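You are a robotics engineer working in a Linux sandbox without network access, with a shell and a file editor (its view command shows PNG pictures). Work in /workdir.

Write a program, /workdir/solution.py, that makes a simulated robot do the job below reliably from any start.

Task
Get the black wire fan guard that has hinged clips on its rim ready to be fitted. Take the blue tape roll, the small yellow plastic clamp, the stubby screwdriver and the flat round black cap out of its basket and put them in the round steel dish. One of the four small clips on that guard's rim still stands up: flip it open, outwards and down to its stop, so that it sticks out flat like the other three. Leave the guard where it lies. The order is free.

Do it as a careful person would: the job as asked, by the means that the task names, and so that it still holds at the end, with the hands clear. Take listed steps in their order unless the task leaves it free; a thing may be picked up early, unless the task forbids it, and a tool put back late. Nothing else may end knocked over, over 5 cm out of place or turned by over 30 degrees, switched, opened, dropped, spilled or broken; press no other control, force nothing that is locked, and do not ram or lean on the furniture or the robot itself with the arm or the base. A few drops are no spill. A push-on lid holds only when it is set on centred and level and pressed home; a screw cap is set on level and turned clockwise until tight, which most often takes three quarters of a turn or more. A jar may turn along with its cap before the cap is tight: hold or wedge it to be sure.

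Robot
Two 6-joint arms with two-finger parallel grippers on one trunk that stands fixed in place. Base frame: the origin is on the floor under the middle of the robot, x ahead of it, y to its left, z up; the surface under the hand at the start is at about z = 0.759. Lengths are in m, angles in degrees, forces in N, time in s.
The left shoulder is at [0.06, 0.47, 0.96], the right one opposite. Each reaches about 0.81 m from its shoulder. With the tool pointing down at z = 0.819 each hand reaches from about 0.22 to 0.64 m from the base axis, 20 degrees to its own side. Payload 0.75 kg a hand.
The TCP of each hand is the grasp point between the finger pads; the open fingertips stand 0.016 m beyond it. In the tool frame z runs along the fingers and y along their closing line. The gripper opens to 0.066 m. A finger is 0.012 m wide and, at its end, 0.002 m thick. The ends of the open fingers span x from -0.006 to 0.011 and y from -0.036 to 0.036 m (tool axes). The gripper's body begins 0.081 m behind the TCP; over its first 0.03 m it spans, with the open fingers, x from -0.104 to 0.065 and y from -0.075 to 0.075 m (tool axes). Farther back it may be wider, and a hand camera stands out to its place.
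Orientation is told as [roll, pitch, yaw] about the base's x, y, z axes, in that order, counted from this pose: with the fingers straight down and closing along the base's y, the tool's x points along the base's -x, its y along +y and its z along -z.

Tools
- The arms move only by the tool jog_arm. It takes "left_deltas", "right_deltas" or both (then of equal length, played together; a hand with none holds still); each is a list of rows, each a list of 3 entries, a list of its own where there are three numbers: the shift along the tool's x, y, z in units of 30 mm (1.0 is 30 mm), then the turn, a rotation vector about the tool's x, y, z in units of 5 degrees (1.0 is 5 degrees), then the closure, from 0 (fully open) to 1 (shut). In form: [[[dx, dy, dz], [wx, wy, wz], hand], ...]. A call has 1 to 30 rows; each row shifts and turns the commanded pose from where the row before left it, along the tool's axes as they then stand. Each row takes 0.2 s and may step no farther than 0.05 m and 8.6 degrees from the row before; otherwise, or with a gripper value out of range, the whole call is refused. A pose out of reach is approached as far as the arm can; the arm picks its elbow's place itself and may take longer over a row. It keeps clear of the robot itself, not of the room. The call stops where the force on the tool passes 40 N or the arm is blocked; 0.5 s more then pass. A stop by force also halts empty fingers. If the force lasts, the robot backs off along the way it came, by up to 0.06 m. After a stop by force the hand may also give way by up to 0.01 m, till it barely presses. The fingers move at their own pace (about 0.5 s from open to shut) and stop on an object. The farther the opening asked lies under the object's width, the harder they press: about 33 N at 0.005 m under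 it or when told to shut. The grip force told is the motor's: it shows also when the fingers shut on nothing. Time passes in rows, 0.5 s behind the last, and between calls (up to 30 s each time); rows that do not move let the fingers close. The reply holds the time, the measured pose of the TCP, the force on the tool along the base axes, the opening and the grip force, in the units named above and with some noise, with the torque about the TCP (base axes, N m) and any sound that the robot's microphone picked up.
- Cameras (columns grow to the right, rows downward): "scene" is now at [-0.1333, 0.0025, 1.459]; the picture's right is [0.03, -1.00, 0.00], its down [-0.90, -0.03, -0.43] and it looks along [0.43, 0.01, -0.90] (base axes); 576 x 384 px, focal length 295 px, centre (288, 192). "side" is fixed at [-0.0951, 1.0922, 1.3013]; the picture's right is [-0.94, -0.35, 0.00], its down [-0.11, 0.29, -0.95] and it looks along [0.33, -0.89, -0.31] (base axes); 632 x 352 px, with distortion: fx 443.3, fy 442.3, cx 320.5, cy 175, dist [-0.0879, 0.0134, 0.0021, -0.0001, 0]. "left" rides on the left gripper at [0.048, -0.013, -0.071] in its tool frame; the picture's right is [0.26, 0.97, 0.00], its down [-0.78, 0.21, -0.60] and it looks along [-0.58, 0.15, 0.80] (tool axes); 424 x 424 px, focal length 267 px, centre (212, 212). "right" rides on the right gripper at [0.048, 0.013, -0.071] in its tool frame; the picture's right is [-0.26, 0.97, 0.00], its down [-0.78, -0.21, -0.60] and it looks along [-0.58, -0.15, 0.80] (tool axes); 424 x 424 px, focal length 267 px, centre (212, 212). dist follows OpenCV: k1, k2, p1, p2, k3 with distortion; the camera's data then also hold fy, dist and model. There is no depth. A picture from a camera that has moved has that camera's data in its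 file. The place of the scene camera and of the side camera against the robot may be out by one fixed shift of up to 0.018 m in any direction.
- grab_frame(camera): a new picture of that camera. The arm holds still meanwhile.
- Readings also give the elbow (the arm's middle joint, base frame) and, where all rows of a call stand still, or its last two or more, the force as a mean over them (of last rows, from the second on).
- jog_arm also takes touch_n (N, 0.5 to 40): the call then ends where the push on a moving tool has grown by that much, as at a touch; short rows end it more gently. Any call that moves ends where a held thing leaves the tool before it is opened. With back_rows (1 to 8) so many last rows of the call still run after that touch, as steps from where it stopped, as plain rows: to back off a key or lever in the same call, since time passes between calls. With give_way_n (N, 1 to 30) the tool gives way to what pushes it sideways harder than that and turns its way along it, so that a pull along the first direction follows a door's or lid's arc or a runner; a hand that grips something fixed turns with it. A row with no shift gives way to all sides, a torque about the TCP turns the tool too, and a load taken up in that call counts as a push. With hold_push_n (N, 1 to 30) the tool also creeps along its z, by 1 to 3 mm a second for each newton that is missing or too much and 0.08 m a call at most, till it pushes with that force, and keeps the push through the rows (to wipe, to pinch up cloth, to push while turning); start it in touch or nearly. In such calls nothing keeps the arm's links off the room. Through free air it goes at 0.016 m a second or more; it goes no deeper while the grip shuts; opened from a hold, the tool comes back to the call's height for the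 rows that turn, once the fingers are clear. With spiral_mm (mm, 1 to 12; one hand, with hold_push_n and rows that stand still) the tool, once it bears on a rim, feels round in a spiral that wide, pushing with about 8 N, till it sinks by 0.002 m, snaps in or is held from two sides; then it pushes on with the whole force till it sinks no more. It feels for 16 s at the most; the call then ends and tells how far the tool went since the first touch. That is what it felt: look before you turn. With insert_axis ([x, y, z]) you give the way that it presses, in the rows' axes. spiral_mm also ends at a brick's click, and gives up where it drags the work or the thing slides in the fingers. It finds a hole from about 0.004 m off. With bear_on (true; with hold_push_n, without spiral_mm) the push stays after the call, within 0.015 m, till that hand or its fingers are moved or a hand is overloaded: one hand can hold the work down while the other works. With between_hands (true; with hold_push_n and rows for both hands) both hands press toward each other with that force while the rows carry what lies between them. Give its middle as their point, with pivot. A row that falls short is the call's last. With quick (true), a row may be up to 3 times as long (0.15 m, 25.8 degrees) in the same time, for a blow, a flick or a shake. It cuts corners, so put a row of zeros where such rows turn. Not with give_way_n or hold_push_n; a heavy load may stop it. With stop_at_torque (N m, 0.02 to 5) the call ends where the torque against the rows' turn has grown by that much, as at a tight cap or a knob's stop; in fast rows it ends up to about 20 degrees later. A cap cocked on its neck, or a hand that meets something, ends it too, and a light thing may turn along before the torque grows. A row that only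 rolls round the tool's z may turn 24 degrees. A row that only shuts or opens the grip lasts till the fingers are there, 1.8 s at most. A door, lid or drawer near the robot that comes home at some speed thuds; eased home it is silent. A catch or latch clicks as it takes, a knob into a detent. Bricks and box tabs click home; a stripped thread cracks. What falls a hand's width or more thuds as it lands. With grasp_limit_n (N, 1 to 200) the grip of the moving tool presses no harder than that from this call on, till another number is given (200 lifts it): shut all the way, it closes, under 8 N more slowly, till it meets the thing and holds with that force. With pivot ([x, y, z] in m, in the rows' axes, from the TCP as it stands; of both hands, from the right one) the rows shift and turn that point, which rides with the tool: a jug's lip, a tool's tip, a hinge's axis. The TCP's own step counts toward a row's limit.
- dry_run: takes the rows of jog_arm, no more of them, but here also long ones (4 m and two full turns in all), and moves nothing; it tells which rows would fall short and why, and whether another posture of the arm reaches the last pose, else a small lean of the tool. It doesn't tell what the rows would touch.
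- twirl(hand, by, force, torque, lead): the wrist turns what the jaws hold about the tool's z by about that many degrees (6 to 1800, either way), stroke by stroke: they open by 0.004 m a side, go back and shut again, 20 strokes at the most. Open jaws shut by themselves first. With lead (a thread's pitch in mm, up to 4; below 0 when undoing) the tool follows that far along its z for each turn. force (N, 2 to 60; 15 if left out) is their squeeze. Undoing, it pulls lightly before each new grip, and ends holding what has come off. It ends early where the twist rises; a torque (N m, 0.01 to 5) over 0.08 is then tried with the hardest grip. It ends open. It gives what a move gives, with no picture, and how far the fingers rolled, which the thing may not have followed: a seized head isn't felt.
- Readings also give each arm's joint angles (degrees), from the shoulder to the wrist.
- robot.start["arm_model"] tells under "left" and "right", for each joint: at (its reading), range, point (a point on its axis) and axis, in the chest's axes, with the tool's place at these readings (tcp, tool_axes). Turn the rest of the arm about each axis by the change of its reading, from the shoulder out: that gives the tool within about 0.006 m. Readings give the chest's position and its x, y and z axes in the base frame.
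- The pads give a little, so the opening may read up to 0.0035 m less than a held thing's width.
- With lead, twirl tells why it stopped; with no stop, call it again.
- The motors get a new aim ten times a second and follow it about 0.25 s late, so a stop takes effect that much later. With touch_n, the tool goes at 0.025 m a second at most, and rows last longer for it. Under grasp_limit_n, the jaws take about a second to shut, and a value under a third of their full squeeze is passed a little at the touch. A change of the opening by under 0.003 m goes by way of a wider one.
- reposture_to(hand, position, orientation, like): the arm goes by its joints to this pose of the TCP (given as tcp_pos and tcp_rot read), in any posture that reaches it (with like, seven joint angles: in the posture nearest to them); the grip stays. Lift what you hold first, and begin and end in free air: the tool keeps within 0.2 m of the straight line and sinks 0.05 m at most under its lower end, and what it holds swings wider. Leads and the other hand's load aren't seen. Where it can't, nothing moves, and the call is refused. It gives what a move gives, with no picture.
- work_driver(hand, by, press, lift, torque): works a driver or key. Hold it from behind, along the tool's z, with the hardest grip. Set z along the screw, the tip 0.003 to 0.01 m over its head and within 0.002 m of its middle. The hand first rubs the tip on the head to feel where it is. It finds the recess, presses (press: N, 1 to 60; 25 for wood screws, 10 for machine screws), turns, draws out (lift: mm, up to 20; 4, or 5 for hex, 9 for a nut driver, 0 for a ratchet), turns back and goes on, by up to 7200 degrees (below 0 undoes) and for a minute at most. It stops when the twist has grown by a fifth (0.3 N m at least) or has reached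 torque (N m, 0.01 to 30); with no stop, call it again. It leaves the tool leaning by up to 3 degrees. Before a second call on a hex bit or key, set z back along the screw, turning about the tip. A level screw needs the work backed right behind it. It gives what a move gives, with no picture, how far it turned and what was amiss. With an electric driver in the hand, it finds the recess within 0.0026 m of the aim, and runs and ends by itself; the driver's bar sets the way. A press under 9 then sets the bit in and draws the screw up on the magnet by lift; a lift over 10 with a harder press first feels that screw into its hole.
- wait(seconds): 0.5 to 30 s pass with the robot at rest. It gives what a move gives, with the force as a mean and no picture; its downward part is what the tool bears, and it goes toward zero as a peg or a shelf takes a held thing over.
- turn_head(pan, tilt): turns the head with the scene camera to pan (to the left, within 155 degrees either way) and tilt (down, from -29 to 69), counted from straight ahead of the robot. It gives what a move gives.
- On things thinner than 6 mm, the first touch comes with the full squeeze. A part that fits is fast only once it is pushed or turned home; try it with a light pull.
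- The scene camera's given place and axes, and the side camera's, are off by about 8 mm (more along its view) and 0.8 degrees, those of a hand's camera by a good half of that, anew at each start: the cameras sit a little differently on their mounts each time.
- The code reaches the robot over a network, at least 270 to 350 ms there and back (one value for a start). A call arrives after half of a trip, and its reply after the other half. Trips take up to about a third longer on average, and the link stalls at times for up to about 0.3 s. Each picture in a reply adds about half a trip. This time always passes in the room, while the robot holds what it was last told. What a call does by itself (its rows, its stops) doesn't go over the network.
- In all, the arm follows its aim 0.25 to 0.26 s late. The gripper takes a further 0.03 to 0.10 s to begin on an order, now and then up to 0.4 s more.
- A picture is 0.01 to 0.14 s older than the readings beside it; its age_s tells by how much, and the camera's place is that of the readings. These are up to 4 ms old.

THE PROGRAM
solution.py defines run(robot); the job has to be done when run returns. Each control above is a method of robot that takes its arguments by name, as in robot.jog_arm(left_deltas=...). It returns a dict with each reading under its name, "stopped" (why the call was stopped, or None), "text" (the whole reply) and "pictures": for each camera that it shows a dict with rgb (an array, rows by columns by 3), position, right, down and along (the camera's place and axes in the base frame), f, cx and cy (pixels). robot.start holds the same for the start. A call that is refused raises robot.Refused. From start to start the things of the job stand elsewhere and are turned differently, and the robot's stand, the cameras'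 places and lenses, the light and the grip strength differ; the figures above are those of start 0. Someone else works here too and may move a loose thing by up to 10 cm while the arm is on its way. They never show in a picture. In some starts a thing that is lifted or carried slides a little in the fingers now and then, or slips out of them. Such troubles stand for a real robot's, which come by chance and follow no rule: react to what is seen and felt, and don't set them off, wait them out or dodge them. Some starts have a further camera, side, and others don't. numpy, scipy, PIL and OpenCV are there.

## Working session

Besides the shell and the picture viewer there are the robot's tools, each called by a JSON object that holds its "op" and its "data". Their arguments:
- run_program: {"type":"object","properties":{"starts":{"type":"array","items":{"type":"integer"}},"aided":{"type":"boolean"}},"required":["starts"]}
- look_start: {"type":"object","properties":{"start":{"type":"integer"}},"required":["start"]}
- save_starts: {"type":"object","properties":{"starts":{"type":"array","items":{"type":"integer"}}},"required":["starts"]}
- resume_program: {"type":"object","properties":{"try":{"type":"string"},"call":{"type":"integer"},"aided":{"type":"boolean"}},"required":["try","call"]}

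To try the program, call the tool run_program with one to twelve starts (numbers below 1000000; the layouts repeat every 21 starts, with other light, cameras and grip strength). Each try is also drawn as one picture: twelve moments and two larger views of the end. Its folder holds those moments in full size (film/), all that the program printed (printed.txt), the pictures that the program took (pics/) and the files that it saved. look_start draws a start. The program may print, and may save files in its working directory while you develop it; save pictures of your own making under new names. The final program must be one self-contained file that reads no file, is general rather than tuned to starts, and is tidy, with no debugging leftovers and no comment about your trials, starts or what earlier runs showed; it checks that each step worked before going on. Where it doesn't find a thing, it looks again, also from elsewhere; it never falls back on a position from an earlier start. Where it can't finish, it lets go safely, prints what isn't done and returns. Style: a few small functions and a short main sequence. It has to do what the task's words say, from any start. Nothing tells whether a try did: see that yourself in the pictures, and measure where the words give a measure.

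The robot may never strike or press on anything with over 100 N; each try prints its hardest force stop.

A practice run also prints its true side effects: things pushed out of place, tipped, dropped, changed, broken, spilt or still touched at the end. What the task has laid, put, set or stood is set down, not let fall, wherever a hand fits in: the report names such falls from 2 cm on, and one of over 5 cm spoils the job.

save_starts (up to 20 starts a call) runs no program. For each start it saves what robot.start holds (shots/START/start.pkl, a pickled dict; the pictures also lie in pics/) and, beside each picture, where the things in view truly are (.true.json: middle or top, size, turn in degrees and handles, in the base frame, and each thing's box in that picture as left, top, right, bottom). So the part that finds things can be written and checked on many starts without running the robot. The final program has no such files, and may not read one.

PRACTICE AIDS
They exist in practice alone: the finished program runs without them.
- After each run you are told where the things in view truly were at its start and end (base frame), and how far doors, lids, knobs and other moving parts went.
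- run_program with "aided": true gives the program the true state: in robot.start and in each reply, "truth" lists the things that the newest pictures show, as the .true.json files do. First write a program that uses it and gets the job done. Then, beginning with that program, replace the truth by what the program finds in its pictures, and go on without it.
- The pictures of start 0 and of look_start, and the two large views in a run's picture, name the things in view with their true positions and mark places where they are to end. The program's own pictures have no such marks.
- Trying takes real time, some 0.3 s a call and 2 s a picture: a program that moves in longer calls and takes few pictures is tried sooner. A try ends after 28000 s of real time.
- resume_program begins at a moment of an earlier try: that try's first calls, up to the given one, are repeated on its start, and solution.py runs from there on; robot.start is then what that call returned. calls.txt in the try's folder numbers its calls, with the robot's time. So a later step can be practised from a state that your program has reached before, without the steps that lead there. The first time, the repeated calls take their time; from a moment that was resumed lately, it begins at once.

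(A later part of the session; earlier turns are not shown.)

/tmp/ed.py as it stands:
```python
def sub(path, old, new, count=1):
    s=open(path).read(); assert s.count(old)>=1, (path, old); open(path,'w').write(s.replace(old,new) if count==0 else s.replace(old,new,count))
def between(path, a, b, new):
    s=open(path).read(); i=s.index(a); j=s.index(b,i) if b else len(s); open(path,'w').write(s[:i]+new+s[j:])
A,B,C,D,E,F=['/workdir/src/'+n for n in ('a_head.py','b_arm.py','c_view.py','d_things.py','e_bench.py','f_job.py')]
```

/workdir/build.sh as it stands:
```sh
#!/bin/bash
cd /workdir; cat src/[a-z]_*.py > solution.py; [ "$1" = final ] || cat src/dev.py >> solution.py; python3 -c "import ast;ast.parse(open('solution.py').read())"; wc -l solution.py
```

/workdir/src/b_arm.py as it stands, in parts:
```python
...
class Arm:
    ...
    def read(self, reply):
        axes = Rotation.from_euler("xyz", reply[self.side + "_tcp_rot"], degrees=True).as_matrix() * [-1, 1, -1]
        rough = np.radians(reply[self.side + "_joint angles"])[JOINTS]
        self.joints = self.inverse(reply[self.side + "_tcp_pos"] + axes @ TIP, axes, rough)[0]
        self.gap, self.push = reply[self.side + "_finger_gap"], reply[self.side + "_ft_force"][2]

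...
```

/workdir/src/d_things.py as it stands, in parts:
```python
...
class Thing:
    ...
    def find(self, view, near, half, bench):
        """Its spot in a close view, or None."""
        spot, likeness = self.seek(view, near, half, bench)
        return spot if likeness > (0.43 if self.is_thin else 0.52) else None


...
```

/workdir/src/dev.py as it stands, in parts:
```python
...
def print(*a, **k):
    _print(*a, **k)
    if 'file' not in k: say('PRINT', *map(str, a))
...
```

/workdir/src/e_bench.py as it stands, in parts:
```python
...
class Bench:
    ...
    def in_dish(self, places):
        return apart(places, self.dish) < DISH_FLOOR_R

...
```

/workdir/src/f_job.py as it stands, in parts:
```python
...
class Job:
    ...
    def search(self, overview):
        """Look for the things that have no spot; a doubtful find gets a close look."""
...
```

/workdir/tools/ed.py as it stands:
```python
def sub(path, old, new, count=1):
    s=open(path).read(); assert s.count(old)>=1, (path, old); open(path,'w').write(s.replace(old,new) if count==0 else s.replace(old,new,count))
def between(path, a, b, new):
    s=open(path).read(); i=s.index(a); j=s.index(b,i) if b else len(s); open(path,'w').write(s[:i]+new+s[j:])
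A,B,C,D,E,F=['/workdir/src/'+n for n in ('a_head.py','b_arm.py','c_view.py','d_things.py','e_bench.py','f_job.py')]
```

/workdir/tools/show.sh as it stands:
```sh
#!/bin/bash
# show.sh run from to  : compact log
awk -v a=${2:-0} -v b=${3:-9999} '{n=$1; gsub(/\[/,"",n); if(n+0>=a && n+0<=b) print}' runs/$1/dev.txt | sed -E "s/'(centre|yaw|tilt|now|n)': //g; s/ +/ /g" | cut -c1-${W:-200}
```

View /workdir/runs/021_start109/film.png

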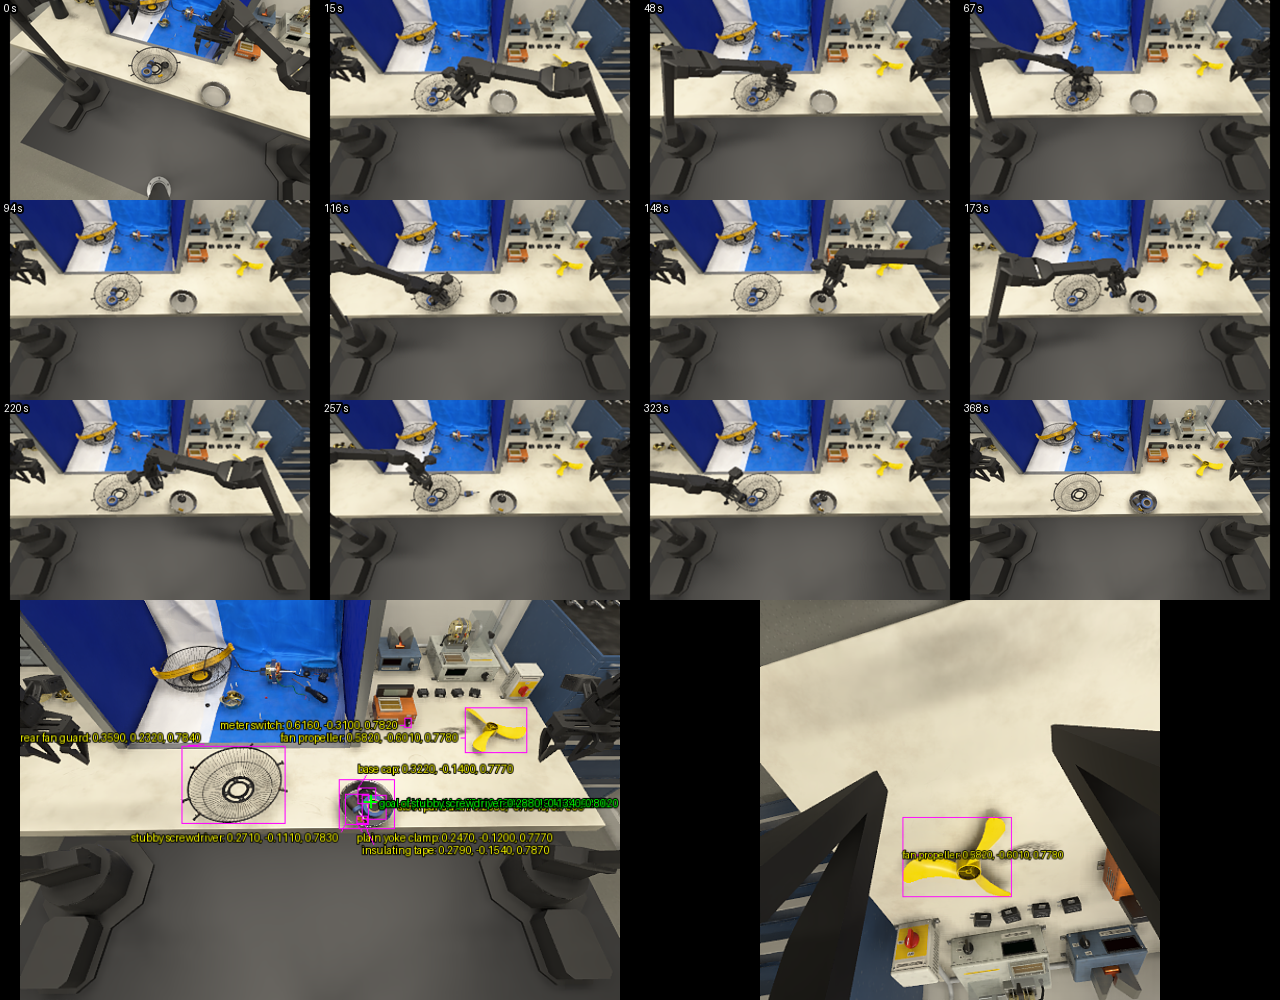

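```bash
cd /workdir && grep -n "PRINT\|STOP\|SOUND\|PLAN" runs/021_start107/dev.txt | cut -c1-200; W=190 tools/show.sh 021_start107 120 245 | grep -v "rings\|dish\|clips" 
```

```text
46:[23 53s] PLAN black cap (left (0.0 0.2) [0.434  0.1248 4.7124] [ 0.335  -0.0215  4.7124])
70:[44 88s] PLAN black cap (right (3.1416 0.4) [ 0.335  -0.0215 10.472 ] [ 0.4704 -0.092   9.4248])
74:[47 98s] PLAN black cap (right (0.0 0.4) [ 0.3462 -0.0263 13.09  ] [ 0.4704 -0.092   6.2832])
101:[70 134s] PLAN yellow clamp (left (0.0 0.0) [0.3552 0.122  5.5478] [ 0.3225 -0.009   4.4214])
126:[92 174s] PLAN yellow clamp (right (3.1416 0.0) [ 0.3225 -0.009   4.4214] [ 0.4213 -0.147   4.6832])
156:[117 217s] PLAN stubby screwdriver (left (0.0 0.2) [0.4068 0.2028 0.05  ] [ 0.3225 -0.034   4.7124])
183:[141 262s] PLAN stubby screwdriver (right (3.1416 0.0) [ 0.3225 -0.034   4.7124] [ 0.422  -0.101   4.7124])
218:[172 320s] PRINT Trouble: the stubby screwdriver has swivelled in the fingers
259:[193 370s] PLAN stubby screwdriver (right (3.1416 0.0) [ 0.3506 -0.0385  4.6506] [ 0.423  -0.101   4.7124])
294:[224 425s] PRINT Trouble: the stubby screwdriver has swivelled in the fingers
335:[245 474s] PLAN stubby screwdriver (right (3.1416 0.2) [ 0.3242 -0.1713  4.6624] [ 0.423  -0.101   4.7124])
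365:[271 515s] PLAN tape roll (left (3.1416 0.2) [0.344  0.202  2.3562] [ 0.348  -0.033   8.3776])
390:[293 554s] PLAN tape roll (right (0.0 0.0) [ 0.348  -0.033  13.6136] [ 0.4737 -0.1304  8.1158])
394:[296 564s] PLAN tape roll (right (0.0 0.0) [ 0.3616 -0.0342 13.8754] [ 0.4737 -0.1304  8.1158])
422:[319 605s] PRINT Done.
[120 226s] seek stubby screwdriver [0.4068 0.2028 0.05 ] 0.05 -> ([0.4124 0.204 0. ] 0.8503) {}
[121 228s] mv l [0.412 0.204 0.804 0. 0.2 ] err [-0.9 1. -1. ] [ 0.3 -0.2] gap 0.0529 0.0 F (-11.1 8.9 4.3) elb 102
[122 230s] mv l [0.412 0.204 0.79 0. 0.2 ] err [ 0.6 -0.4 -0.6] [0.2 0.1] gap 0.0529 0.1 F (3.1 -3.0 5.3) elb 103
[123 232s] mv l [0.412 0.204 0.778 0. 0.2 ] err [ 1.1 -0.8 0.3] [-0.2 0.2] gap 0.0529 0.1 F (1.7 -2.8 6.0) elb 103
[124 233s] mv l [0.412 0.204 0.772 0. 0.2 ] err [ 1. -0.8 0.5] [0.1 0.3] gap 0.0529 0.0 F (1.7 -2.1 5.7) elb 103
[125 234s] mv l [0.412 0.204 0.768 0. 0.2 ] err [ 0.8 0.6 -0.8] [0.1 0.1] gap 0.0529 0.0 F (-1.0 0.3 4.5) elb 103
[125 234s] lower left -0.8
[126 236s] grip left 0.0 0.032
[127 238s] mv l [ 0.413 0.204 0.884 -0. 0.2 ] err [-1. -0.8 -1.6] [-0.2 -0. ] gap 0.032 32.7 F (0.5 -0.2 -10.3) elb 98
[128 242s] mv l [ 0.322 -0.034 0.884 -1.571 0.2 ] err [ 2. 0.8 -3.3] [ 0.2 -0.5] gap 0.032 33.1 F (-12.0 23.0 -3.9) elb 56
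[129 244s] mv l [ 0.322 -0.034 0.835 4.712 0.2 ] err [ 0.2 -0.1 0.3] [-0.2 -0.2] gap 0.032 32.5 F (2.1 -3.9 6.0) elb 60
[130 246s] mv l [ 0.322 -0.034 0.823 4.712 0.2 ] err [ 0.1 0.8 -0.1] [-0. -0.2] gap 0.032 33.2 F (2.8 -3.4 5.5) elb 61
[131 247s] mv l [ 0.322 -0.034 0.811 4.712 0.2 ] err [ 0.1 0.4 -0.1] [ 0.1 -0.3] gap 0.032 33.4 F (2.6 -4.0 4.5) elb 62
[132 249s] mv l [ 0.322 -0.034 0.799 4.712 0.2 ] err [-0.6 -0.5 -0.2] [-0. 0.1] gap 0.032 32.7 F (1.8 -4.6 4.1) elb 63
[133 250s] mv l [ 0.322 -0.034 0.786 4.712 0.2 ] err [ 0.1 0.6 -0.3] [ 0.1 -0.1] gap 0.032 33.3 F (2.0 -3.6 4.3) elb 63
[134 252s] mv l [ 0.322 -0.034 0.774 4.712 0.2 ] err [ 0.2 0.8 -0.6] [ 0.2 -0.2] gap 0.032 33.0 F (2.2 -1.3 5.1) elb 63
[135 253s] mv l [ 0.322 -0.034 0.768 4.712 0.2 ] err [-1. 0.6 -1.1] [-0.2 -0. ] gap 0.032 33.5 F (-2.1 5.4 3.5) elb 64
[136 254s] mv l [ 0.322 -0.034 0.764 4.712 0.2 ] err [ 0.8 -0.8 1.1] [-0.3 0.3] gap 0.032 32.6 F (-6.1 11.5 4.8) elb 63
[137 256s] mv l [ 0.322 -0.034 0.76 4.712 0.2 ] err [ 0.4 -0.4 1.6] [0.2 0. ] gap 0.032 33.0 F (-7.3 13.3 6.6) elb 63
[138 257s] mv l [ 0.322 -0.034 0.756 4.712 0.2 ] err [ 0.5 -0.9 5.6] [-0.3 0.2] gap 0.032 33.1 F (-1.9 5.1 10.3) elb 63
[139 258s] mv l [ 0.322 -0.034 0.762 4.712 0.2 ] err [ 0.5 -0.7 -0.1] [0.2 0. ] gap 0.032 32.8 F (4.7 -7.9 -6.6) elb 63
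[139 258s] lower left -2.4
[140 259s] grip left 0.039 0.0389
[141 262s] mv l [ 0.323 -0.035 0.83 -1.565 0.202] err [ 0.4 -0.5 -2.7] [-0. -0.1] gap 0.0389 0.1 F (2.9 -4.8 -6.8) elb 61
[141 262s] PLAN stubby screwdriver (right (3.1416 0.0) [ 0.3225 -0.034 4.7124] [ 0.422 -0.101 4.7124])
[142 267s] mv l [0.28 0.52 0.979 0. 0. ] err [-2. -0.6 -1.6] [0. 0.2] gap 0.066 0.1 F (-9.4 -3.4 -6.6) elb 126
[143 272s] mv r [ 0.322 -0.034 0.83 1.571 0. ] err [ -1.6 -3.5 -10.5] [-0.3 -1.1] gap 0.066 0.1 F (-7.3 -14.1 0.0) elb 66
[144 272s] seek stubby screwdriver [ 0.3225 -0.034 4.7124] 0.05 -> ([ 0.3333 -0.0352 4.7124] 0.9142) {}
[145 274s] mv r [ 0.333 -0.035 0.799 7.854 0. ] err [-0.9 -0.4 -1.5] [-0. -0.2] gap 0.0529 0.0 F (-11.5 -15.9 3.2) elb 65
[146 276s] mv r [ 0.333 -0.035 0.785 7.854 0. ] err [ 0.2 -0.1 -0.4] [ 0.1 -0.1] gap 0.0529 0.1 F (1.5 2.5 4.8) elb 66
[147 277s] mv r [ 0.333 -0.035 0.773 7.854 0. ] err [ 0.5 0.6 -0.2] [0. 0.] gap 0.0529 0.0 F (2.6 3.2 4.6) elb 66
[148 278s] mv r [ 0.333 -0.035 0.767 7.854 0. ] err [0.1 0.3 0.1] [0. 0.] gap 0.0529 0.1 F (3.4 4.4 6.2) elb 66
[149 280s] mv r [ 0.333 -0.035 0.763 7.854 0. ] err [ 0.4 0.2 -0.9] [-0. 0.] gap 0.0529 0.2 F (3.7 4.2 5.3) elb 66
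[149 280s] lower right -0.9
[150 281s] grip right 0.0 0.0322
[151 284s] mv r [ 0.334 -0.035 0.884 1.572 0.001] err [-0.1 -1.3 -4.4] [ 0.4 -0.1] gap 0.0331 32.8 F (-0.2 0.1 -8.7) elb 59
[152 286s] mv r [ 0.422 -0.101 0.884 1.571 0. ] err [-0.2 -0.5 1.6] [-0. 0.3] gap 0.0331 32.7 F (-16.9 -16.5 -3.7) elb 58
[154 288s] mv r [ 0.424 -0.102 0.848 7.854 0. ] err [ 0.1 -0.2 1.2] [-0. 0.2] gap 0.0331 32.5 F (3.3 4.2 5.4) elb 61
[155 290s] mv r [ 0.424 -0.102 0.836 7.854 0. ] err [-1.1 0.2 -1.6] [-0.1 -0.4] gap 0.0331 33.6 F (-4.0 -5.0 2.3) elb 61
[156 292s] mv r [ 0.424 -0.102 0.824 7.854 0. ] err [0.7 2. 4.7] [-0.2 0.2] gap 0.0331 33.0 F (3.2 4.0 9.6) elb 62
[157 293s] mv r [ 0.424 -0.102 0.829 7.854 0. ] err [-0.7 0.7 -0.5] [-0. 0.] gap 0.0331 33.2 F (12.7 13.8 -5.4) elb 62
[157 293s] lower right 51.7
[158 295s] mv r [ 0.423 -0.101 0.884 1.571 0. ] err [ 0.6 0.6 -2.4] [-0. -0.1] gap 0.0331 32.8 F (-1.2 -2.4 -9.8) elb 57
[159 297s] mv r [ 0.348 -0.034 0.884 1.571 0. ] err [-0.2 1.1 0.6] [-0.2 0. ] gap 0.0331 33.0 F (-13.7 -21.7 -4.1) elb 55
[160 299s] mv r [ 0.348 -0.077 0.83 7.854 -0.4 ] err [0. 0.4 0.7] [0.1 0. ] gap 0.0331 32.5 F (4.4 6.2 4.5) elb 42
[161 300s] grip right 0.0 0.0338
[162 305s] mv r [ 0.348 -0.04 0.779 7.854 0. ] err [-0.5 -1.1 -0.3] [-0.1 -0.3] gap 0.0338 5.3 F (13.3 21.5 -4.9) elb 64
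[163 306s] mv r [ 0.348 -0.034 0.799 7.854 0. ] err [-0.8 -1.6 -2.1] [ 0. -0.3] gap 0.0338 5.8 F (-0.8 -2.6 -9.4) elb 62
[164 308s] mv r [ 0.348 -0.034 0.785 7.854 0. ] err [0.3 0.1 1.9] [-0.1 -0. ] gap 0.0338 5.9 F (1.1 2.1 4.1) elb 62
[165 310s] mv r [ 0.348 -0.034 0.773 7.854 0. ] err [0.3 0.8 2.7] [-0. 0.] gap 0.0338 5.1 F (1.9 0.6 4.5) elb 62
[166 311s] mv r [ 0.348 -0.034 0.767 7.854 0. ] err [0.1 0.6 2.1] [-0. -0.1] gap 0.0338 5.3 F (-1.7 0.2 4.0) elb 62
[167 313s] mv r [ 0.348 -0.034 0.763 7.854 0. ] err [1.1 0.7 3.1] [-0.1 0.1] gap 0.0338 5.1 F (2.0 5.0 5.0) elb 62
[168 314s] mv r [ 0.348 -0.034 0.759 7.854 0. ] err [0.9 1.5 4.2] [-0.1 0.2] gap 0.0338 5.6 F (3.6 4.7 5.2) elb 62
[169 316s] mv r [ 0.348 -0.034 0.755 7.854 0. ] err [1.2 2.3 7.3] [-0.1 0.4] gap 0.0336 5.0 F (1.5 0.5 9.5) elb 62
[170 317s] mv r [ 0.348 -0.034 0.762 7.854 0. ] err [-0.9 -1.4 -0.2] [-0.1 -0.4] gap 0.0336 4.0 F (13.7 21.2 -6.8) elb 63
[170 317s] lower right -0.7
[171 318s] grip right 0.0406 0.0407
[172 320s] mv r [ 0.348 -0.036 0.83 1.571 -0.003] err [ 0.5 -0.3 1. ] [0. 0.] gap 0.0407 0.1 F (-1.0 -2.4 -8.1) elb 61
[172 320s] PRINT Trouble: the stubby screwdriver has swivelled in the fingers
[173 325s] mv r [ 0.28 -0.52 0.979 -0. 0. ] err [-1.5 1.9 2.7] [-0.1 1.1] gap 0.0655 0.0 F (-0.2 1.4 -8.8) elb 124
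[175 326s] CHART True [0.394 0.176] [ 0.446 -0.118] {} {}
[176 332s] mv r [0.251 0.015 0.92 0.844 0. ] err [ -0.9 -3.8 -10.2] [-0.1 -1.2] gap 0.0655 0.1 F (-9.7 -23.4 -4.1) elb 52
[178 335s] mv r [ 0.347 -0.028 0.9 1.344 0. ] err [-0.1 0.8 -2.2] [ 0.2 -0.3] gap 0.0655 0.0 F (-15.2 -22.5 -3.8) elb 50
[179 335s] CAL right [ 0.0503 0.0185 -0.0754] [ 1.2631 -2.1713] [-0.0144 -0.0139 0.0022]
[180 341s] mv r [ 0.395 -0.165 0.9 0.739 0. ] err [-0.4 0.9 0.8] [0.1 0.2] gap 0.0655 0.0 F (14.6 14.5 0.1) elb 80
[181 341s] seek black cap [ 0.452 -0.117 0. ] 0.064 -> ([ 0.4708 -0.095 0. ] 0.6874) {}
[181 341s] seek yellow clamp [ 0.452 -0.117 0. ] 0.064 -> ([ 0.422 -0.151 1.5708] 0.8725) {}
[181 341s] seek stubby screwdriver [ 0.452 -0.117 0. ] 0.064 -> ([ 0.396 -0.089 3.927] 0.0762) {}
[181 341s] seek tape roll [ 0.452 -0.117 0. ] 0.064 -> ([ 0.4 -0.113 0. ] 0.0126) {}
[182 345s] mv r [ 0.28 -0.52 0.979 -0. 0. ] err [-2.1 1.4 1.5] [-0.1 0.9] gap 0.0655 0.0 F (11.5 -0.6 3.6) elb 125
[183 349s] mv l [ 0.378 0.221 0.96 -1.221 0. ] err [-0. 1.4 -3.8] [ 0.1 -0.5] gap 0.066 0.0 F (-12.1 10.8 -5.2) elb 90
[185 352s] mv l [ 0.354 0.185 0.94 -0.221 0. ] err [-0.6 2.4 -1.5] [-0. -0.5] gap 0.066 0.0 F (-2.4 4.3 2.8) elb 91
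[186 352s] CAL left [ 0.0547 -0.0125 -0.0774] [ 4.997 -0.2276] [-0.0099 0.002 0.0036]
[186 352s] seek tape roll [0.394 0.176 0. ] 0.16 -> ([0.344 0.2012 0. ] 0.8325) {}
[186 352s] seek stubby screwdriver [0.394 0.176 0. ] 0.16 -> ([0.3912 0.2112 0.2118] 0.4313) {}
[187 357s] mv l [ 0.381 0.219 0.846 -0.663 0. ] err [ 2.8 -1.9 1.7] [0.4 0.3] gap 0.066 0.0 F (1.9 -1.8 6.5) elb 100
[188 357s] seek stubby screwdriver [0.3912 0.2112 0.2118] 0.05 -> ([0.39 0.2112 0.2118] 0.4494) {}
[188 357s] seek stubby screwdriver [0.394 0.176 0. ] 0.16 -> ([0.3612 0.1588 5.0742] 0.4792) {}
[189 360s] mv l [ 0.352 0.168 0.846 -0.801 0. ] err [-0.5 0.3 -0.8] [-0.1 0.4] gap 0.066 0.2 F (-10.5 12.2 0.3) elb 98
[190 360s] seek stubby screwdriver [0.3612 0.1588 5.0742] 0.05 -> ([0.3856 0.204 9.5248] 0.5025) {}
[190 360s] seek stubby screwdriver [0.423 0.0295 0. ] 0.38 -> ([ 0.3446 -0.0373 4.5506] 0.6134) {}
[191 366s] mv l [0.28 0.52 0.979 0. 0. ] err [ 1.4 -1.4 2.1] [-0.3 0.8] gap 0.066 0.0 F (1.8 -1.1 -9.6) elb 124
[192 370s] mv r [ 0.337 -0.048 0.846 0.989 0. ] err [ 2.5 -3.9 -7.9] [ 0. -1.3] gap 0.0655 0.0 F (-12.0 -18.7 -0.2) elb 66
[193 370s] seek stubby screwdriver [ 0.3446 -0.0373 4.5506] 0.05 -> ([ 0.3506 -0.0385 4.6506] 0.8693) {}
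[193 370s] PLAN stubby screwdriver (right (3.1416 0.0) [ 0.3506 -0.0385 4.6506] [ 0.423 -0.101 4.7124])
[194 374s] mv r [ 0.351 -0.039 0.83 1.509 0. ] err [-0.9 -0. -1.8] [ 0.1 -0.1] gap 0.0655 0.1 F (-10.6 -14.4 0.7) elb 61
[195 374s] seek stubby screwdriver [ 0.3506 -0.0385 4.6506] 0.05 -> ([ 0.3506 -0.0385 4.6506] 0.9013) {}
[196 376s] mv r [ 0.351 -0.039 0.799 7.792 0. ] err [-0.4 -0.2 -0.4] [-0.3 0.1] gap 0.0527 0.1 F (2.8 5.3 5.3) elb 63
[197 378s] mv r [ 0.351 -0.039 0.785 7.792 0. ] err [ 0.5 0. -0. ] [0.1 0.2] gap 0.0527 0.1 F (3.8 4.1 4.6) elb 63
[198 379s] mv r [ 0.351 -0.039 0.773 7.792 0. ] err [-0.5 -0.9 -0.2] [ 0.1 -0.2] gap 0.0527 0.1 F (0.8 -0.9 4.8) elb 64
[199 381s] mv r [ 0.351 -0.039 0.767 7.792 0. ] err [-0.2 -0.2 -0.1] [ 0.1 -0.1] gap 0.0527 0.0 F (-1.4 0.3 4.5) elb 64
[200 382s] mv r [ 0.351 -0.039 0.763 7.792 0. ] err [-0.5 -1.7 -1.1] [ 0.1 -0.4] gap 0.0527 0.0 F (-3.6 -3.3 4.2) elb 64
[200 382s] lower right -1.1
[201 384s] grip right 0.0 0.0322
[202 386s] mv r [ 0.35 -0.04 0.884 1.513 -0.006] err [-0.1 -0.8 -4. ] [ 0. -0.2] gap 0.0329 33.4 F (-0.9 -2.4 -8.3) elb 56
[203 389s] mv r [ 0.423 -0.101 0.884 1.571 0. ] err [-0.2 -0.9 2.4] [0.2 0.3] gap 0.0329 32.6 F (-18.0 -17.0 -4.3) elb 57
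[205 392s] mv r [ 0.424 -0.102 0.848 7.854 0. ] err [-0.2 1. 1.4] [0. 0.] gap 0.0329 32.7 F (4.4 3.0 5.4) elb 61
[206 393s] mv r [ 0.424 -0.102 0.836 7.854 0. ] err [ 0. 0.5 -0.5] [ 0.1 -0.1] gap 0.0329 33.2 F (2.6 3.3 4.7) elb 61
[207 395s] mv r [ 0.424 -0.102 0.824 7.854 0. ] err [1. 1. 2.1] [-0.3 -0. ] gap 0.0329 32.6 F (4.6 5.6 7.0) elb 62
[208 396s] mv r [ 0.424 -0.102 0.812 7.854 0. ] err [1.2 2.1 3.8] [-0.1 0.5] gap 0.0329 32.9 F (5.7 7.2 8.2) elb 63
[209 398s] mv r [ 0.424 -0.102 0.816 7.854 0. ] err [ 0.2 -0.3 -0.4] [-0. -0.1] gap 0.0327 33.0 F (-0.4 0.0 3.4) elb 63
[209 398s] lower right 38.8
[210 400s] mv r [ 0.424 -0.102 0.884 1.571 -0.002] err [-0.5 0.3 -2.3] [ 0. -0.2] gap 0.0327 33.7 F (-2.5 -2.3 -10.3) elb 57
[211 402s] mv r [ 0.324 -0.171 0.884 1.571 0. ] err [0.3 0.1 2.1] [-0.1 0.3] gap 0.0327 33.2 F (11.7 12.2 -2.3) elb 97
[212 405s] mv r [ 0.324 -0.214 0.83 7.854 -0.4 ] err [0.7 1. 0.4] [-0. 0.1] gap 0.0327 32.9 F (2.4 2.9 4.1) elb 93
[213 406s] grip right 0.0 0.0334
[214 410s] mv r [ 0.324 -0.176 0.779 7.854 0. ] err [0.7 1. 3.7] [0.1 0.1] gap 0.0334 5.2 F (9.1 10.3 -4.5) elb 103
[215 412s] mv r [ 0.324 -0.171 0.799 7.854 0. ] err [-0.5 -0.3 0.8] [0.1 0.1] gap 0.0334 5.7 F (-0.9 -2.4 -9.2) elb 102
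[216 414s] mv r [ 0.324 -0.171 0.785 7.854 0. ] err [ 0.1 -0.3 -0.2] [-0.1 -0.1] gap 0.0334 5.0 F (2.6 2.8 5.0) elb 102
[217 415s] mv r [ 0.324 -0.171 0.773 7.854 0. ] err [-0.2 0.3 -0.8] [-0.2 -0.1] gap 0.0336 5.5 F (-2.4 -3.3 2.3) elb 102
[218 416s] mv r [ 0.324 -0.171 0.767 7.854 0. ] err [ 0.3 -0.2 -0.2] [ 0. -0.1] gap 0.0334 4.9 F (2.7 3.6 4.7) elb 103
[219 418s] mv r [ 0.324 -0.171 0.763 7.854 0. ] err [0.2 0.4 0.8] [0. 0.] gap 0.0334 5.4 F (3.3 3.5 5.5) elb 103
[220 419s] mv r [ 0.324 -0.171 0.759 7.854 0. ] err [0.5 0.7 2.1] [0.1 0.1] gap 0.0329 3.3 F (-0.8 0.7 10.3) elb 103
[221 420s] mv r [ 0.324 -0.171 0.755 7.854 0. ] err [0.6 0.7 6.1] [0. 0.1] gap 0.0329 3.4 F (0.9 -0.1 16.8) elb 103
[222 422s] mv r [ 0.324 -0.171 0.761 7.854 0. ] err [-0.6 0.1 0.2] [0. 0.] gap 0.0329 3.3 F (8.3 8.5 -9.5) elb 103
[222 422s] lower right -1.9
[223 423s] grip right 0.0399 0.0398
[224 425s] mv r [ 0.323 -0.171 0.83 1.573 0. ] err [0.6 0.1 1.6] [-0. -0.] gap 0.0398 0.0 F (-0.2 -2.1 -8.6) elb 101
[224 425s] PRINT Trouble: the stubby screwdriver has swivelled in the fingers
[225 429s] mv r [ 0.28 -0.52 0.979 -0. 0. ] err [-2.2 2. 1.5] [-0.2 0.8] gap 0.0658 0.1 F (1.0 0.5 -9.6) elb 125
[227 430s] CHART True [0.394 0.176] [ 0.446 -0.116] {} {}
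[228 436s] mv r [0.251 0.015 0.92 0.844 0. ] err [ 0.1 -2.6 -11.5] [-0.1 -1.4] gap 0.0658 0.1 F (-9.6 -23.7 -4.5) elb 51
[230 439s] mv r [ 0.347 -0.028 0.9 1.344 0. ] err [-0. -0.3 -1.9] [ 0.1 -0.2] gap 0.0658 0.0 F (-14.4 -22.4 -4.5) elb 50
[231 439s] CAL right [ 0.0503 0.0185 -0.0752] [ 1.3326 -2.2552] [-0.0142 -0.0144 0.0019]
[232 444s] mv r [ 0.395 -0.163 0.9 0.742 0. ] err [-0.7 1.4 0.8] [0.2 0.5] gap 0.0658 0.2 F (14.4 15.2 1.6) elb 79
[233 444s] seek black cap [ 0.452 -0.117 0. ] 0.064 -> ([ 0.4708 -0.095 0. ] 0.7048) {}
[233 444s] seek yellow clamp [ 0.452 -0.117 0. ] 0.064 -> ([ 0.4228 -0.153 1.5708] 0.8838) {}
[233 444s] seek stubby screwdriver [ 0.452 -0.117 0. ] 0.064 -> ([ 0.398 -0.085 3.927] 0.0954) {}
[233 444s] seek tape roll [ 0.452 -0.117 0. ] 0.064 -> ([ 0.4 -0.113 0. ] 0.0291) {}
[234 449s] mv r [ 0.28 -0.52 0.979 -0. 0. ] err [-2.1 0.7 2.3] [-0.1 0.8] gap 0.0658 0.1 F (11.8 -0.4 2.8) elb 124
[235 453s] mv l [ 0.378 0.221 0.96 -1.221 0. ] err [ 0.5 2.8 -5. ] [ 0.1 -0.9] gap 0.066 0.2 F (-12.6 10.5 -3.7) elb 90
[237 456s] mv l [ 0.354 0.185 0.94 -0.221 0. ] err [-0.2 0.7 -1. ] [-0.1 -0.3] gap 0.066 0.1 F (0.9 -0.1 6.1) elb 91
[238 456s] CAL left [ 0.0547 -0.0125 -0.0774] [ 5.017 -0.3384] [-0.0108 0.0027 0.0037]
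[238 456s] seek tape roll [0.394 0.176 0. ] 0.16 -> ([0.344 0.202 0. ] 0.8253) {}
[238 456s] seek stubby screwdriver [0.394 0.176 0. ] 0.16 -> ([0.3908 0.2128 0.1618] 0.4308) {}
[239 462s] mv l [ 0.38 0.221 0.846 -0.661 0. ] err [ 0.3 -1.4 0.1] [0.2 0.1] gap 0.066 0.1 F (1.3 -1.8 6.9) elb 100
[240 462s] seek stubby screwdriver [0.3908 0.2128 0.1618] 0.05 -> ([0.3896 0.2124 0.2618] 0.4548) {}
[240 462s] seek stubby screwdriver [0.394 0.176 0. ] 0.16 -> ([0.3616 0.1592 5.1242] 0.4737) {}
[241 464s] mv l [ 0.352 0.169 0.846 -0.8 0. ] err [ 1.3 1.4 -0.5] [-0.1 0. ] gap 0.066 0.0 F (-11.1 11.5 -0.1) elb 97
[242 464s] seek stubby screwdriver [0.3616 0.1592 5.1242] 0.05 -> ([0.3852 0.2044 9.5248] 0.4908) {}
[242 464s] seek stubby screwdriver [0.423 0.0295 0. ] 0.38 -> ([ 0.3174 -0.1701 4.5624] 0.6287) {}
[243 470s] mv l [0.28 0.52 0.979 0. 0. ] err [-1.8 -2.1 0.5] [0.1 1.1] gap 0.066 0.2 F (1.7 -0.9 -10.1) elb 125
[244 474s] mv r [ 0.309 -0.18 0.846 0.861 0. ] err [ 0.5 -4.9 -6. ] [-0.3 -1.2] gap 0.0658 0.0 F (-7.9 -10.4 1.4) elb 104
[245 474s] seek stubby screwdriver [ 0.3174 -0.1701 4.5624] 0.05 -> ([ 0.3242 -0.1713 4.6624] 0.9098) {}
[245 474s] PLAN stubby screwdriver (right (3.1416 0.2) [ 0.3242 -0.1713 4.6624] [ 0.423 -0.101 4.7124])
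```

View /workdir/runs/021_start107/film.png

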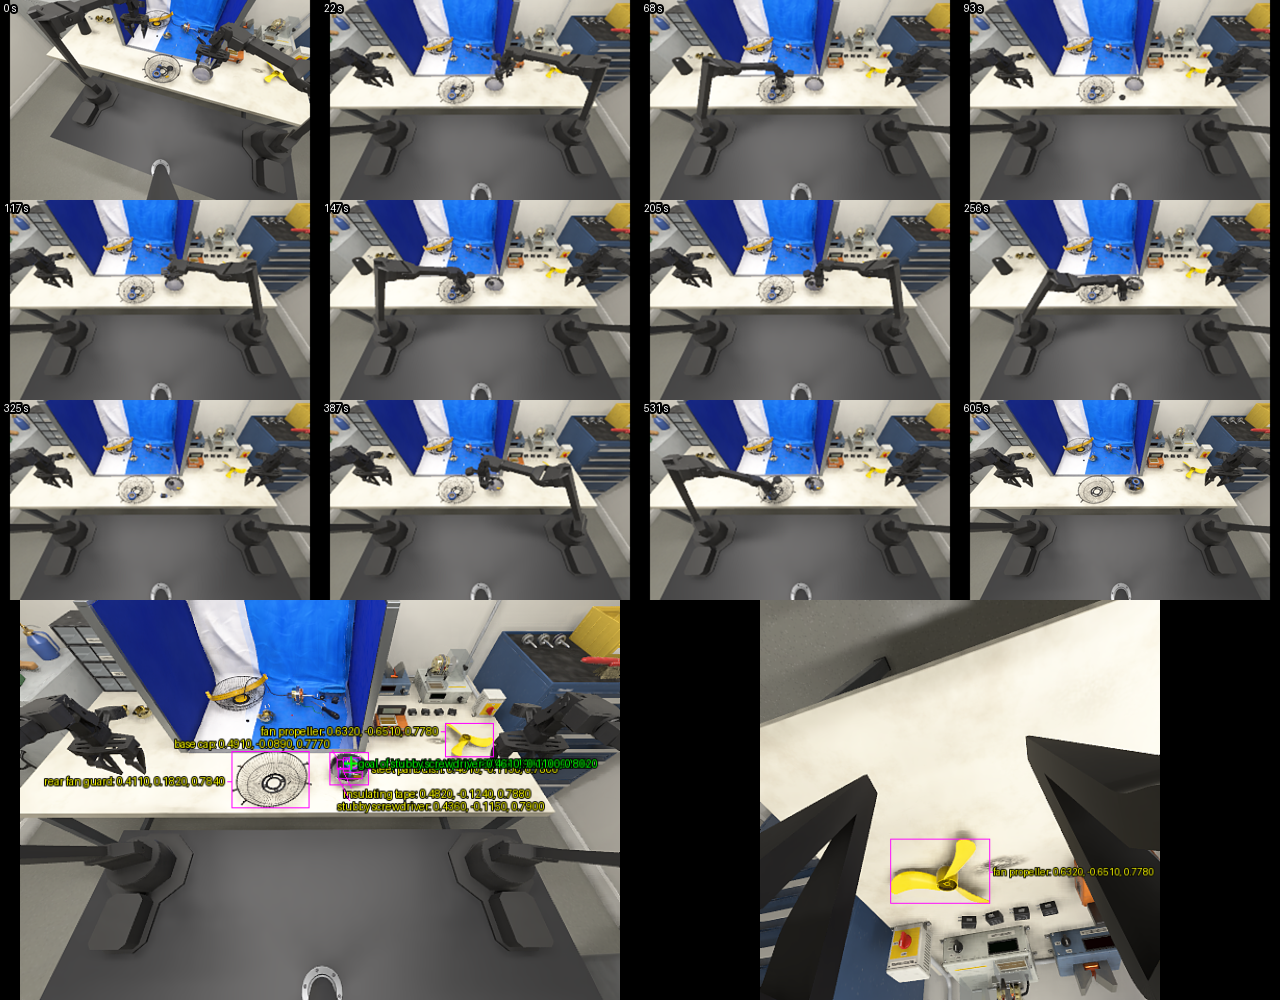

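```bash
cd /workdir && cat > tools/likes.py <<'E'
import re,sys,glob,collections,numpy as np
rows=collections.defaultdict(list)
for f in sorted(sum((glob.glob(f'runs/{p}*/dev.txt') for p in sys.argv[1:]),[])):
    for l in open(f):
        m=re.search(r'\[(\d+) .*seek (.*?) \[.*\] ([\d.]+) -> \(\[(.*?)\] (-?[\d.]+)\)',l)
        if m: rows[m[2],m[3]].append((float(m[5]),f.split('/')[1],m[1]))
for k in sorted(rows):
    v=sorted(rows[k]); s=np.array([x[0] for x in v])
    print(k,len(v),'hist',np.histogram(s,np.arange(0,1.05,0.05))[0])
    if k[1] in('0.05','0.064'): print('     ',[(round(a,2),b[:3]+b[9:],c) for a,b,c in v if 0.33<a<0.62][:14])
E
python3 tools/likes.py 015 021 014
```

```text
('black cap', '0.05') 47 hist [ 0  0  0  0  0  0  0  0  0  0  0  0  5 10  6 14  4  7  1  0]
      [(0.61, '01516', '25')]
('black cap', '0.064') 81 hist [16  8  1  0  0  0  0  0  0  0  3  2  9 11  6  1 16  2  6  0]
      [(0.52, '01520', '47'), (0.53, '01520', '119'), (0.54, '01520', '71'), (0.57, '021105', '117'), (0.57, '021105', '70'), (0.61, '0159', '68'), (0.61, '0159', '114')]
('black cap', '0.16') 26 hist [ 0  0  0  1  1  0  0  0  0  0  1  0  9 11  3  0  0  0  0  0]
('black cap', '0.38') 1 hist [0 0 0 0 0 0 0 1 0 0 0 0 0 0 0 0 0 0 0 0]
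('stubby screwdriver', '0.05') 72 hist [ 0  0  1  0  0  0  0  0  6  3  1  0  0  0  1  2  7 29 22  0]
      [(0.43, '021109', '129'), (0.44, '01557', '173'), (0.44, '01557', '175'), (0.45, '01555', '136'), (0.45, '021109', '127'), (0.45, '021107', '188'), (0.45, '021107', '240'), (0.48, '01555', '138'), (0.49, '021107', '242'), (0.5, '021107', '190')]
('stubby screwdriver', '0.064') 83 hist [ 2 11 13  4  2  0  1  0  0  0  1  0  0  6 11 19 12  1  0  0]
      [(0.53, '01555', '206')]
('stubby screwdriver', '0.16') 38 hist [ 0  0  0  0  0  0  0  0  6  4  0  0  0  0  0  2 25  1  0  0]
('stubby screwdriver', '0.38') 5 hist [0 0 0 0 0 0 0 0 0 0 0 1 2 1 1 0 0 0 0 0]
('tape roll', '0.05') 47 hist [ 0  0  0  0  0  0  0  0  0  0  0  0  0  0  6 10 24  7  0  0]
      []
('tape roll', '0.064') 59 hist [30  3  0  2  0  0  0  0  0  0  0  0  2  7  9  5  1  0  0  0]
      []
('tape roll', '0.16') 35 hist [ 0  0  0  0  0  0  0  0  0  0  0  0  0  0  2 19 13  1  0  0]
('yellow clamp', '0.05') 49 hist [ 0  0  0  0  0  0  0  0  0  0  0  0  0  0  0  0 12 32  5  0]
      []
('yellow clamp', '0.064') 57 hist [26  0  0  0  0  0  0  0  0  0  0  1  2  0  0  4 18  6  0  0]
      [(0.6, '021109', '120'), (0.61, '021109', '73')]
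('yellow clamp', '0.16') 27 hist [ 0  0  1  0  0  0  0  0  1  1  0  1  0  1  2  1 10  8  1  0]
```

```bash
cd /workdir && python3 - <<'E'
exec(open('/workdir/tools/ed.py').read())
sub(D,'''        return spot if likeness > (0.43 if self.is_thin else 0.52) else None
''','''        enough = 0.43 if self.is_thin else 0.5 if bench.in_dish(spot) else 0.6
        return spot if likeness > enough else None
''')
E
./build.sh; W=170 tools/show.sh 021_start106 45 100 | grep -v "rings\|dish\|clips" | head -60
```

```text
1120 solution.py
[45 93s] mv l [0.28 0.52 0.979 0. 0. ] err [-2.6 -2.3 0.2] [-0.1 1.2] gap 0.066 0.0 F (1.5 -1.1 -9.2) elb 124
[46 97s] mv r [ 0.323 -0.01 0.83 1.571 0. ] err [-1. -2.9 -7.5] [ 0.2 -0.8] gap 0.066 0.0 F (-12.0 -20.1 1.0) elb 62
[47 97s] seek black cap [ 0.323 -0.01 10.9956] 0.05 -> ([ 0.327 -0.0132 10.9956] 0.9441) {}
[48 99s] mv r [ 0.327 -0.013 0.795 14.137 0. ] err [ 0.4 -0.1 -2.2] [ 0. -0.1] gap 0.066 0.1 F (1.0 4.5 5.5) elb 63
[49 101s] mv r [ 0.327 -0.013 0.781 14.137 0. ] err [-1.1 0.3 -1.1] [-0. 0.1] gap 0.066 0.0 F (3.0 3.9 5.5) elb 64
[50 102s] mv r [ 0.327 -0.013 0.769 14.137 0. ] err [ 0.7 0.8 -1. ] [0.1 0.1] gap 0.066 0.0 F (-7.5 -13.5 4.1) elb 64
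[51 103s] mv r [ 0.327 -0.013 0.763 14.137 0. ] err [1. 0.4 0.5] [0. 0.2] gap 0.0657 0.1 F (5.4 12.2 10.9) elb 65
[52 105s] mv r [ 0.327 -0.013 0.759 14.137 0. ] err [1.4 1.5 4.3] [-1.1 0.3] gap 0.0653 0.0 F (-7.7 -9.0 12.7) elb 64
[53 106s] mv r [ 0.327 -0.013 0.763 14.137 0. ] err [ 0.6 -0.4 0.3] [ 0.2 -0.3] gap 0.066 0.1 F (0.3 2.0 -5.9) elb 64
[53 106s] lower right 4.3
[54 108s] grip right 0.0 0.0481
[55 110s] mv r [ 0.328 -0.014 0.842 1.572 -0.004] err [ 0.1 -2.8 -7.4] [-0.1 -0.6] gap 0.0481 32.6 F (0.8 -0.8 -9.7) elb 62
[56 112s] mv r [ 0.377 -0.096 0.842 1.309 0. ] err [-1.6 3.2 0.3] [-0.1 0.3] gap 0.0481 33.2 F (14.9 18.1 -3.2) elb 75
[58 114s] mv r [ 0.379 -0.094 0.809 13.875 0. ] err [0.8 0.7 2.8] [0.1 0.3] gap 0.0481 32.8 F (1.5 3.4 5.4) elb 77
[59 116s] mv r [ 0.379 -0.094 0.795 13.875 0. ] err [ 0.2 -0.4 1.4] [ 0.1 -0.3] gap 0.0481 33.3 F (-1.0 -2.2 5.7) elb 77
[60 117s] mv r [ 0.379 -0.094 0.783 13.875 0. ] err [-0.4 0.2 2.4] [ 0.1 -0.2] gap 0.0481 32.9 F (0.9 1.3 5.6) elb 77
[61 119s] mv r [ 0.379 -0.094 0.777 13.875 0. ] err [-0.1 -0. 2.2] [-0.1 0. ] gap 0.0481 33.1 F (1.8 3.5 4.2) elb 77
[62 120s] mv r [ 0.379 -0.094 0.773 13.875 0. ] err [-0.1 -0.2 5.8] [-0.1 0. ] gap 0.0481 32.7 F (-1.1 -0.4 10.4) elb 78
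[63 122s] mv r [ 0.379 -0.094 0.779 13.875 0. ] err [-0.9 -1. 0.3] [-0.1 -0.3] gap 0.0481 33.0 F (-11.7 -13.6 1.4) elb 77
[63 122s] lower right 5.8
[64 124s] grip right 0.0551 0.055
[65 126s] mv r [ 0.379 -0.095 0.83 1.308 -0.005] err [-1.1 -1.8 -2.5] [ 0.1 -0.6] gap 0.055 0.0 F (-1.2 -1.2 -8.7) elb 76
[66 127s] mv r [ 0.355 -0.147 0.9 0.831 0. ] err [0.6 1. 2.1] [-0.2 0.4] gap 0.066 0.0 F (12.7 14.6 -2.4) elb 88
[67 127s] seek black cap [ 0.373 -0.127 0. ] 0.064 -> ([ 0.3782 -0.091 0. ] 0.6352) {}
[67 127s] PLAN yellow clamp (left (0.0 0.0) [0.3584 0.13 5.5478] [0.323 0.0025 4.4214])
[68 132s] mv r [ 0.28 -0.52 0.979 -0. 0. ] err [-2.4 -0.2 1.7] [-0.1 1.1] gap 0.066 0.1 F (3.4 1.3 -9.4) elb 126
[69 136s] mv l [ 0.358 0.13 0.83 -0.735 0. ] err [-0. 3.4 -5.1] [ 0.4 -1. ] gap 0.066 0.0 F (-12.6 13.3 0.7) elb 88
[70 136s] seek yellow clamp [0.3584 0.13 5.5478] 0.05 -> ([0.3612 0.1292 5.5478] 0.8677) {}
[71 138s] mv l [0.361 0.129 0.801 5.548 0. ] err [-0.1 1.3 0.3] [-0.1 -0.1] gap 0.0319 0.0 F (3.0 -2.2 6.5) elb 88
[72 140s] mv l [0.361 0.129 0.787 5.548 0. ] err [-0.3 0.4 -1.1] [-0.1 -0.1] gap 0.0319 0.0 F (2.4 -2.0 6.4) elb 89
[73 142s] mv l [0.361 0.129 0.775 5.548 0. ] err [-0.6 0.5 -1.4] [-0.1 -0.3] gap 0.0319 0.1 F (0.6 -0.2 4.9) elb 89
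[74 143s] mv l [0.361 0.129 0.769 5.548 0. ] err [-0.2 0.5 -1.6] [-0.3 -0.3] gap 0.0319 0.1 F (0.6 -0.3 4.9) elb 89
[75 144s] mv l [0.361 0.129 0.765 5.548 0. ] err [ 0.1 0. -0.1] [-0.4 -0.2] gap 0.0319 0.1 F (-1.6 1.4 7.8) elb 89
[76 145s] mv l [0.361 0.129 0.761 5.548 0. ] err [ 0.9 -0.7 2.6] [-0.3 0.1] gap 0.0319 0.1 F (-3.7 4.4 12.6) elb 89
[77 147s] mv l [0.361 0.129 0.757 5.548 0. ] err [ 1.3 -1.1 6.5] [-0.2 0.2] gap 0.0319 0.0 F (-2.0 -0.2 18.3) elb 89
[78 148s] mv l [0.361 0.129 0.763 5.548 0. ] err [-0.1 0.7 1.4] [-0.2 -0.2] gap 0.0319 0.3 F (13.0 -13.3 -5.7) elb 89
[78 148s] lower left -1.5
[79 149s] grip left 0.0 0.0129
[80 151s] mv l [ 0.361 0.13 0.833 -0.738 -0.002] err [-1.8 1.4 -4.3] [ 0. -0.4] gap 0.0129 33.0 F (-0.2 1.5 -10.1) elb 87
[81 154s] mv l [ 0.323 0.002 0.833 -1.862 0. ] err [2.7 0.8 0.4] [ 0.2 -0. ] gap 0.0129 33.1 F (-13.4 23.0 -0.6) elb 58
[82 156s] mv l [0.323 0.002 0.795 4.421 0. ] err [ 0.9 -0.3 -0.2] [-0.2 0.1] gap 0.0129 32.5 F (3.1 -4.0 6.0) elb 60
[83 158s] mv l [0.323 0.002 0.781 4.421 0. ] err [ 0.8 -0.7 1.1] [-0.2 -0.1] gap 0.0129 33.2 F (3.5 -4.3 5.8) elb 61
[84 160s] mv l [0.323 0.002 0.769 4.421 0. ] err [0.9 0.2 0.3] [-0. -0.1] gap 0.0129 32.9 F (3.6 -4.6 5.0) elb 61
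[85 161s] mv l [0.323 0.002 0.763 4.421 0. ] err [-0.2 -0.1 0.8] [ 0.1 -0. ] gap 0.0129 33.0 F (2.3 -3.7 7.0) elb 61
[86 162s] mv l [0.323 0.002 0.759 4.421 0. ] err [-0.1 0.5 1.2] [ 0.1 -0.1] gap 0.0129 33.0 F (-10.0 16.6 4.3) elb 61
[87 163s] mv l [0.323 0.002 0.755 4.421 0. ] err [ 1.3 -1.3 5.1] [0.1 0.1] gap 0.0129 33.1 F (-12.4 18.9 8.5) elb 61
[88 164s] mv l [0.323 0.002 0.76 4.421 0. ] err [0.5 1. 0.2] [ 0.1 -0.2] gap 0.0129 32.7 F (4.0 -8.7 -4.5) elb 61
[88 164s] lower left 1.1
[89 166s] grip left 0.0199 0.0199
[90 168s] mv l [ 0.324 0.004 0.83 -1.863 -0.007] err [-1.5 2.3 -6.1] [-0.1 -0.6] gap 0.0199 0.1 F (0.5 2.6 -8.0) elb 59
[90 168s] PLAN yellow clamp (right (3.1416 0.0) [0.323 0.0025 4.4214] [ 0.3623 -0.1678 3.8978])
[91 173s] mv l [0.28 0.52 0.979 0. 0. ] err [-0.9 -0.8 0.6] [0.2 1. ] gap 0.066 0.1 F (2.5 0.7 -9.0) elb 124
[92 178s] mv r [0.323 0.002 0.83 1.28 0. ] err [ 0. -3.7 -7.9] [-0. -1.2] gap 0.066 0.1 F (-12.2 -22.3 0.2) elb 57
[93 178s] seek yellow clamp [0.323 0.0025 4.4214] 0.05 -> ([0.3278 0.0005 4.4214] 0.883) {}
[94 180s] mv r [0.328 0. 0.795 7.563 0. ] err [-1. 0.2 -1.7] [ 0.2 -0.3] gap 0.0319 0.1 F (-0.7 2.6 5.6) elb 58
[95 182s] mv r [0.328 0. 0.781 7.563 0. ] err [1. 0. 0.6] [0.1 0.3] gap 0.0319 0.1 F (2.0 3.4 6.0) elb 59
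[96 184s] mv r [0.328 0. 0.769 7.563 0. ] err [1.2 0.1 0.3] [0.2 0.1] gap 0.0319 0.1 F (-11.7 -20.5 5.0) elb 59
[97 185s] mv r [0.328 0. 0.763 7.563 0. ] err [0.7 0.8 0.3] [0.1 0.3] gap 0.0319 0.0 F (2.4 3.5 4.9) elb 59
[98 186s] mv r [0.328 0. 0.759 7.563 0. ] err [1.1 0.8 4.1] [0.1 0.3] gap 0.0316 0.0 F (6.6 11.7 14.5) elb 59
[99 187s] mv r [0.328 0. 0.763 7.563 0. ] err [ 0.7 0.7 -0. ] [-0. 0.2] gap 0.0321 0.3 F (0.4 0.5 4.6) elb 59
```

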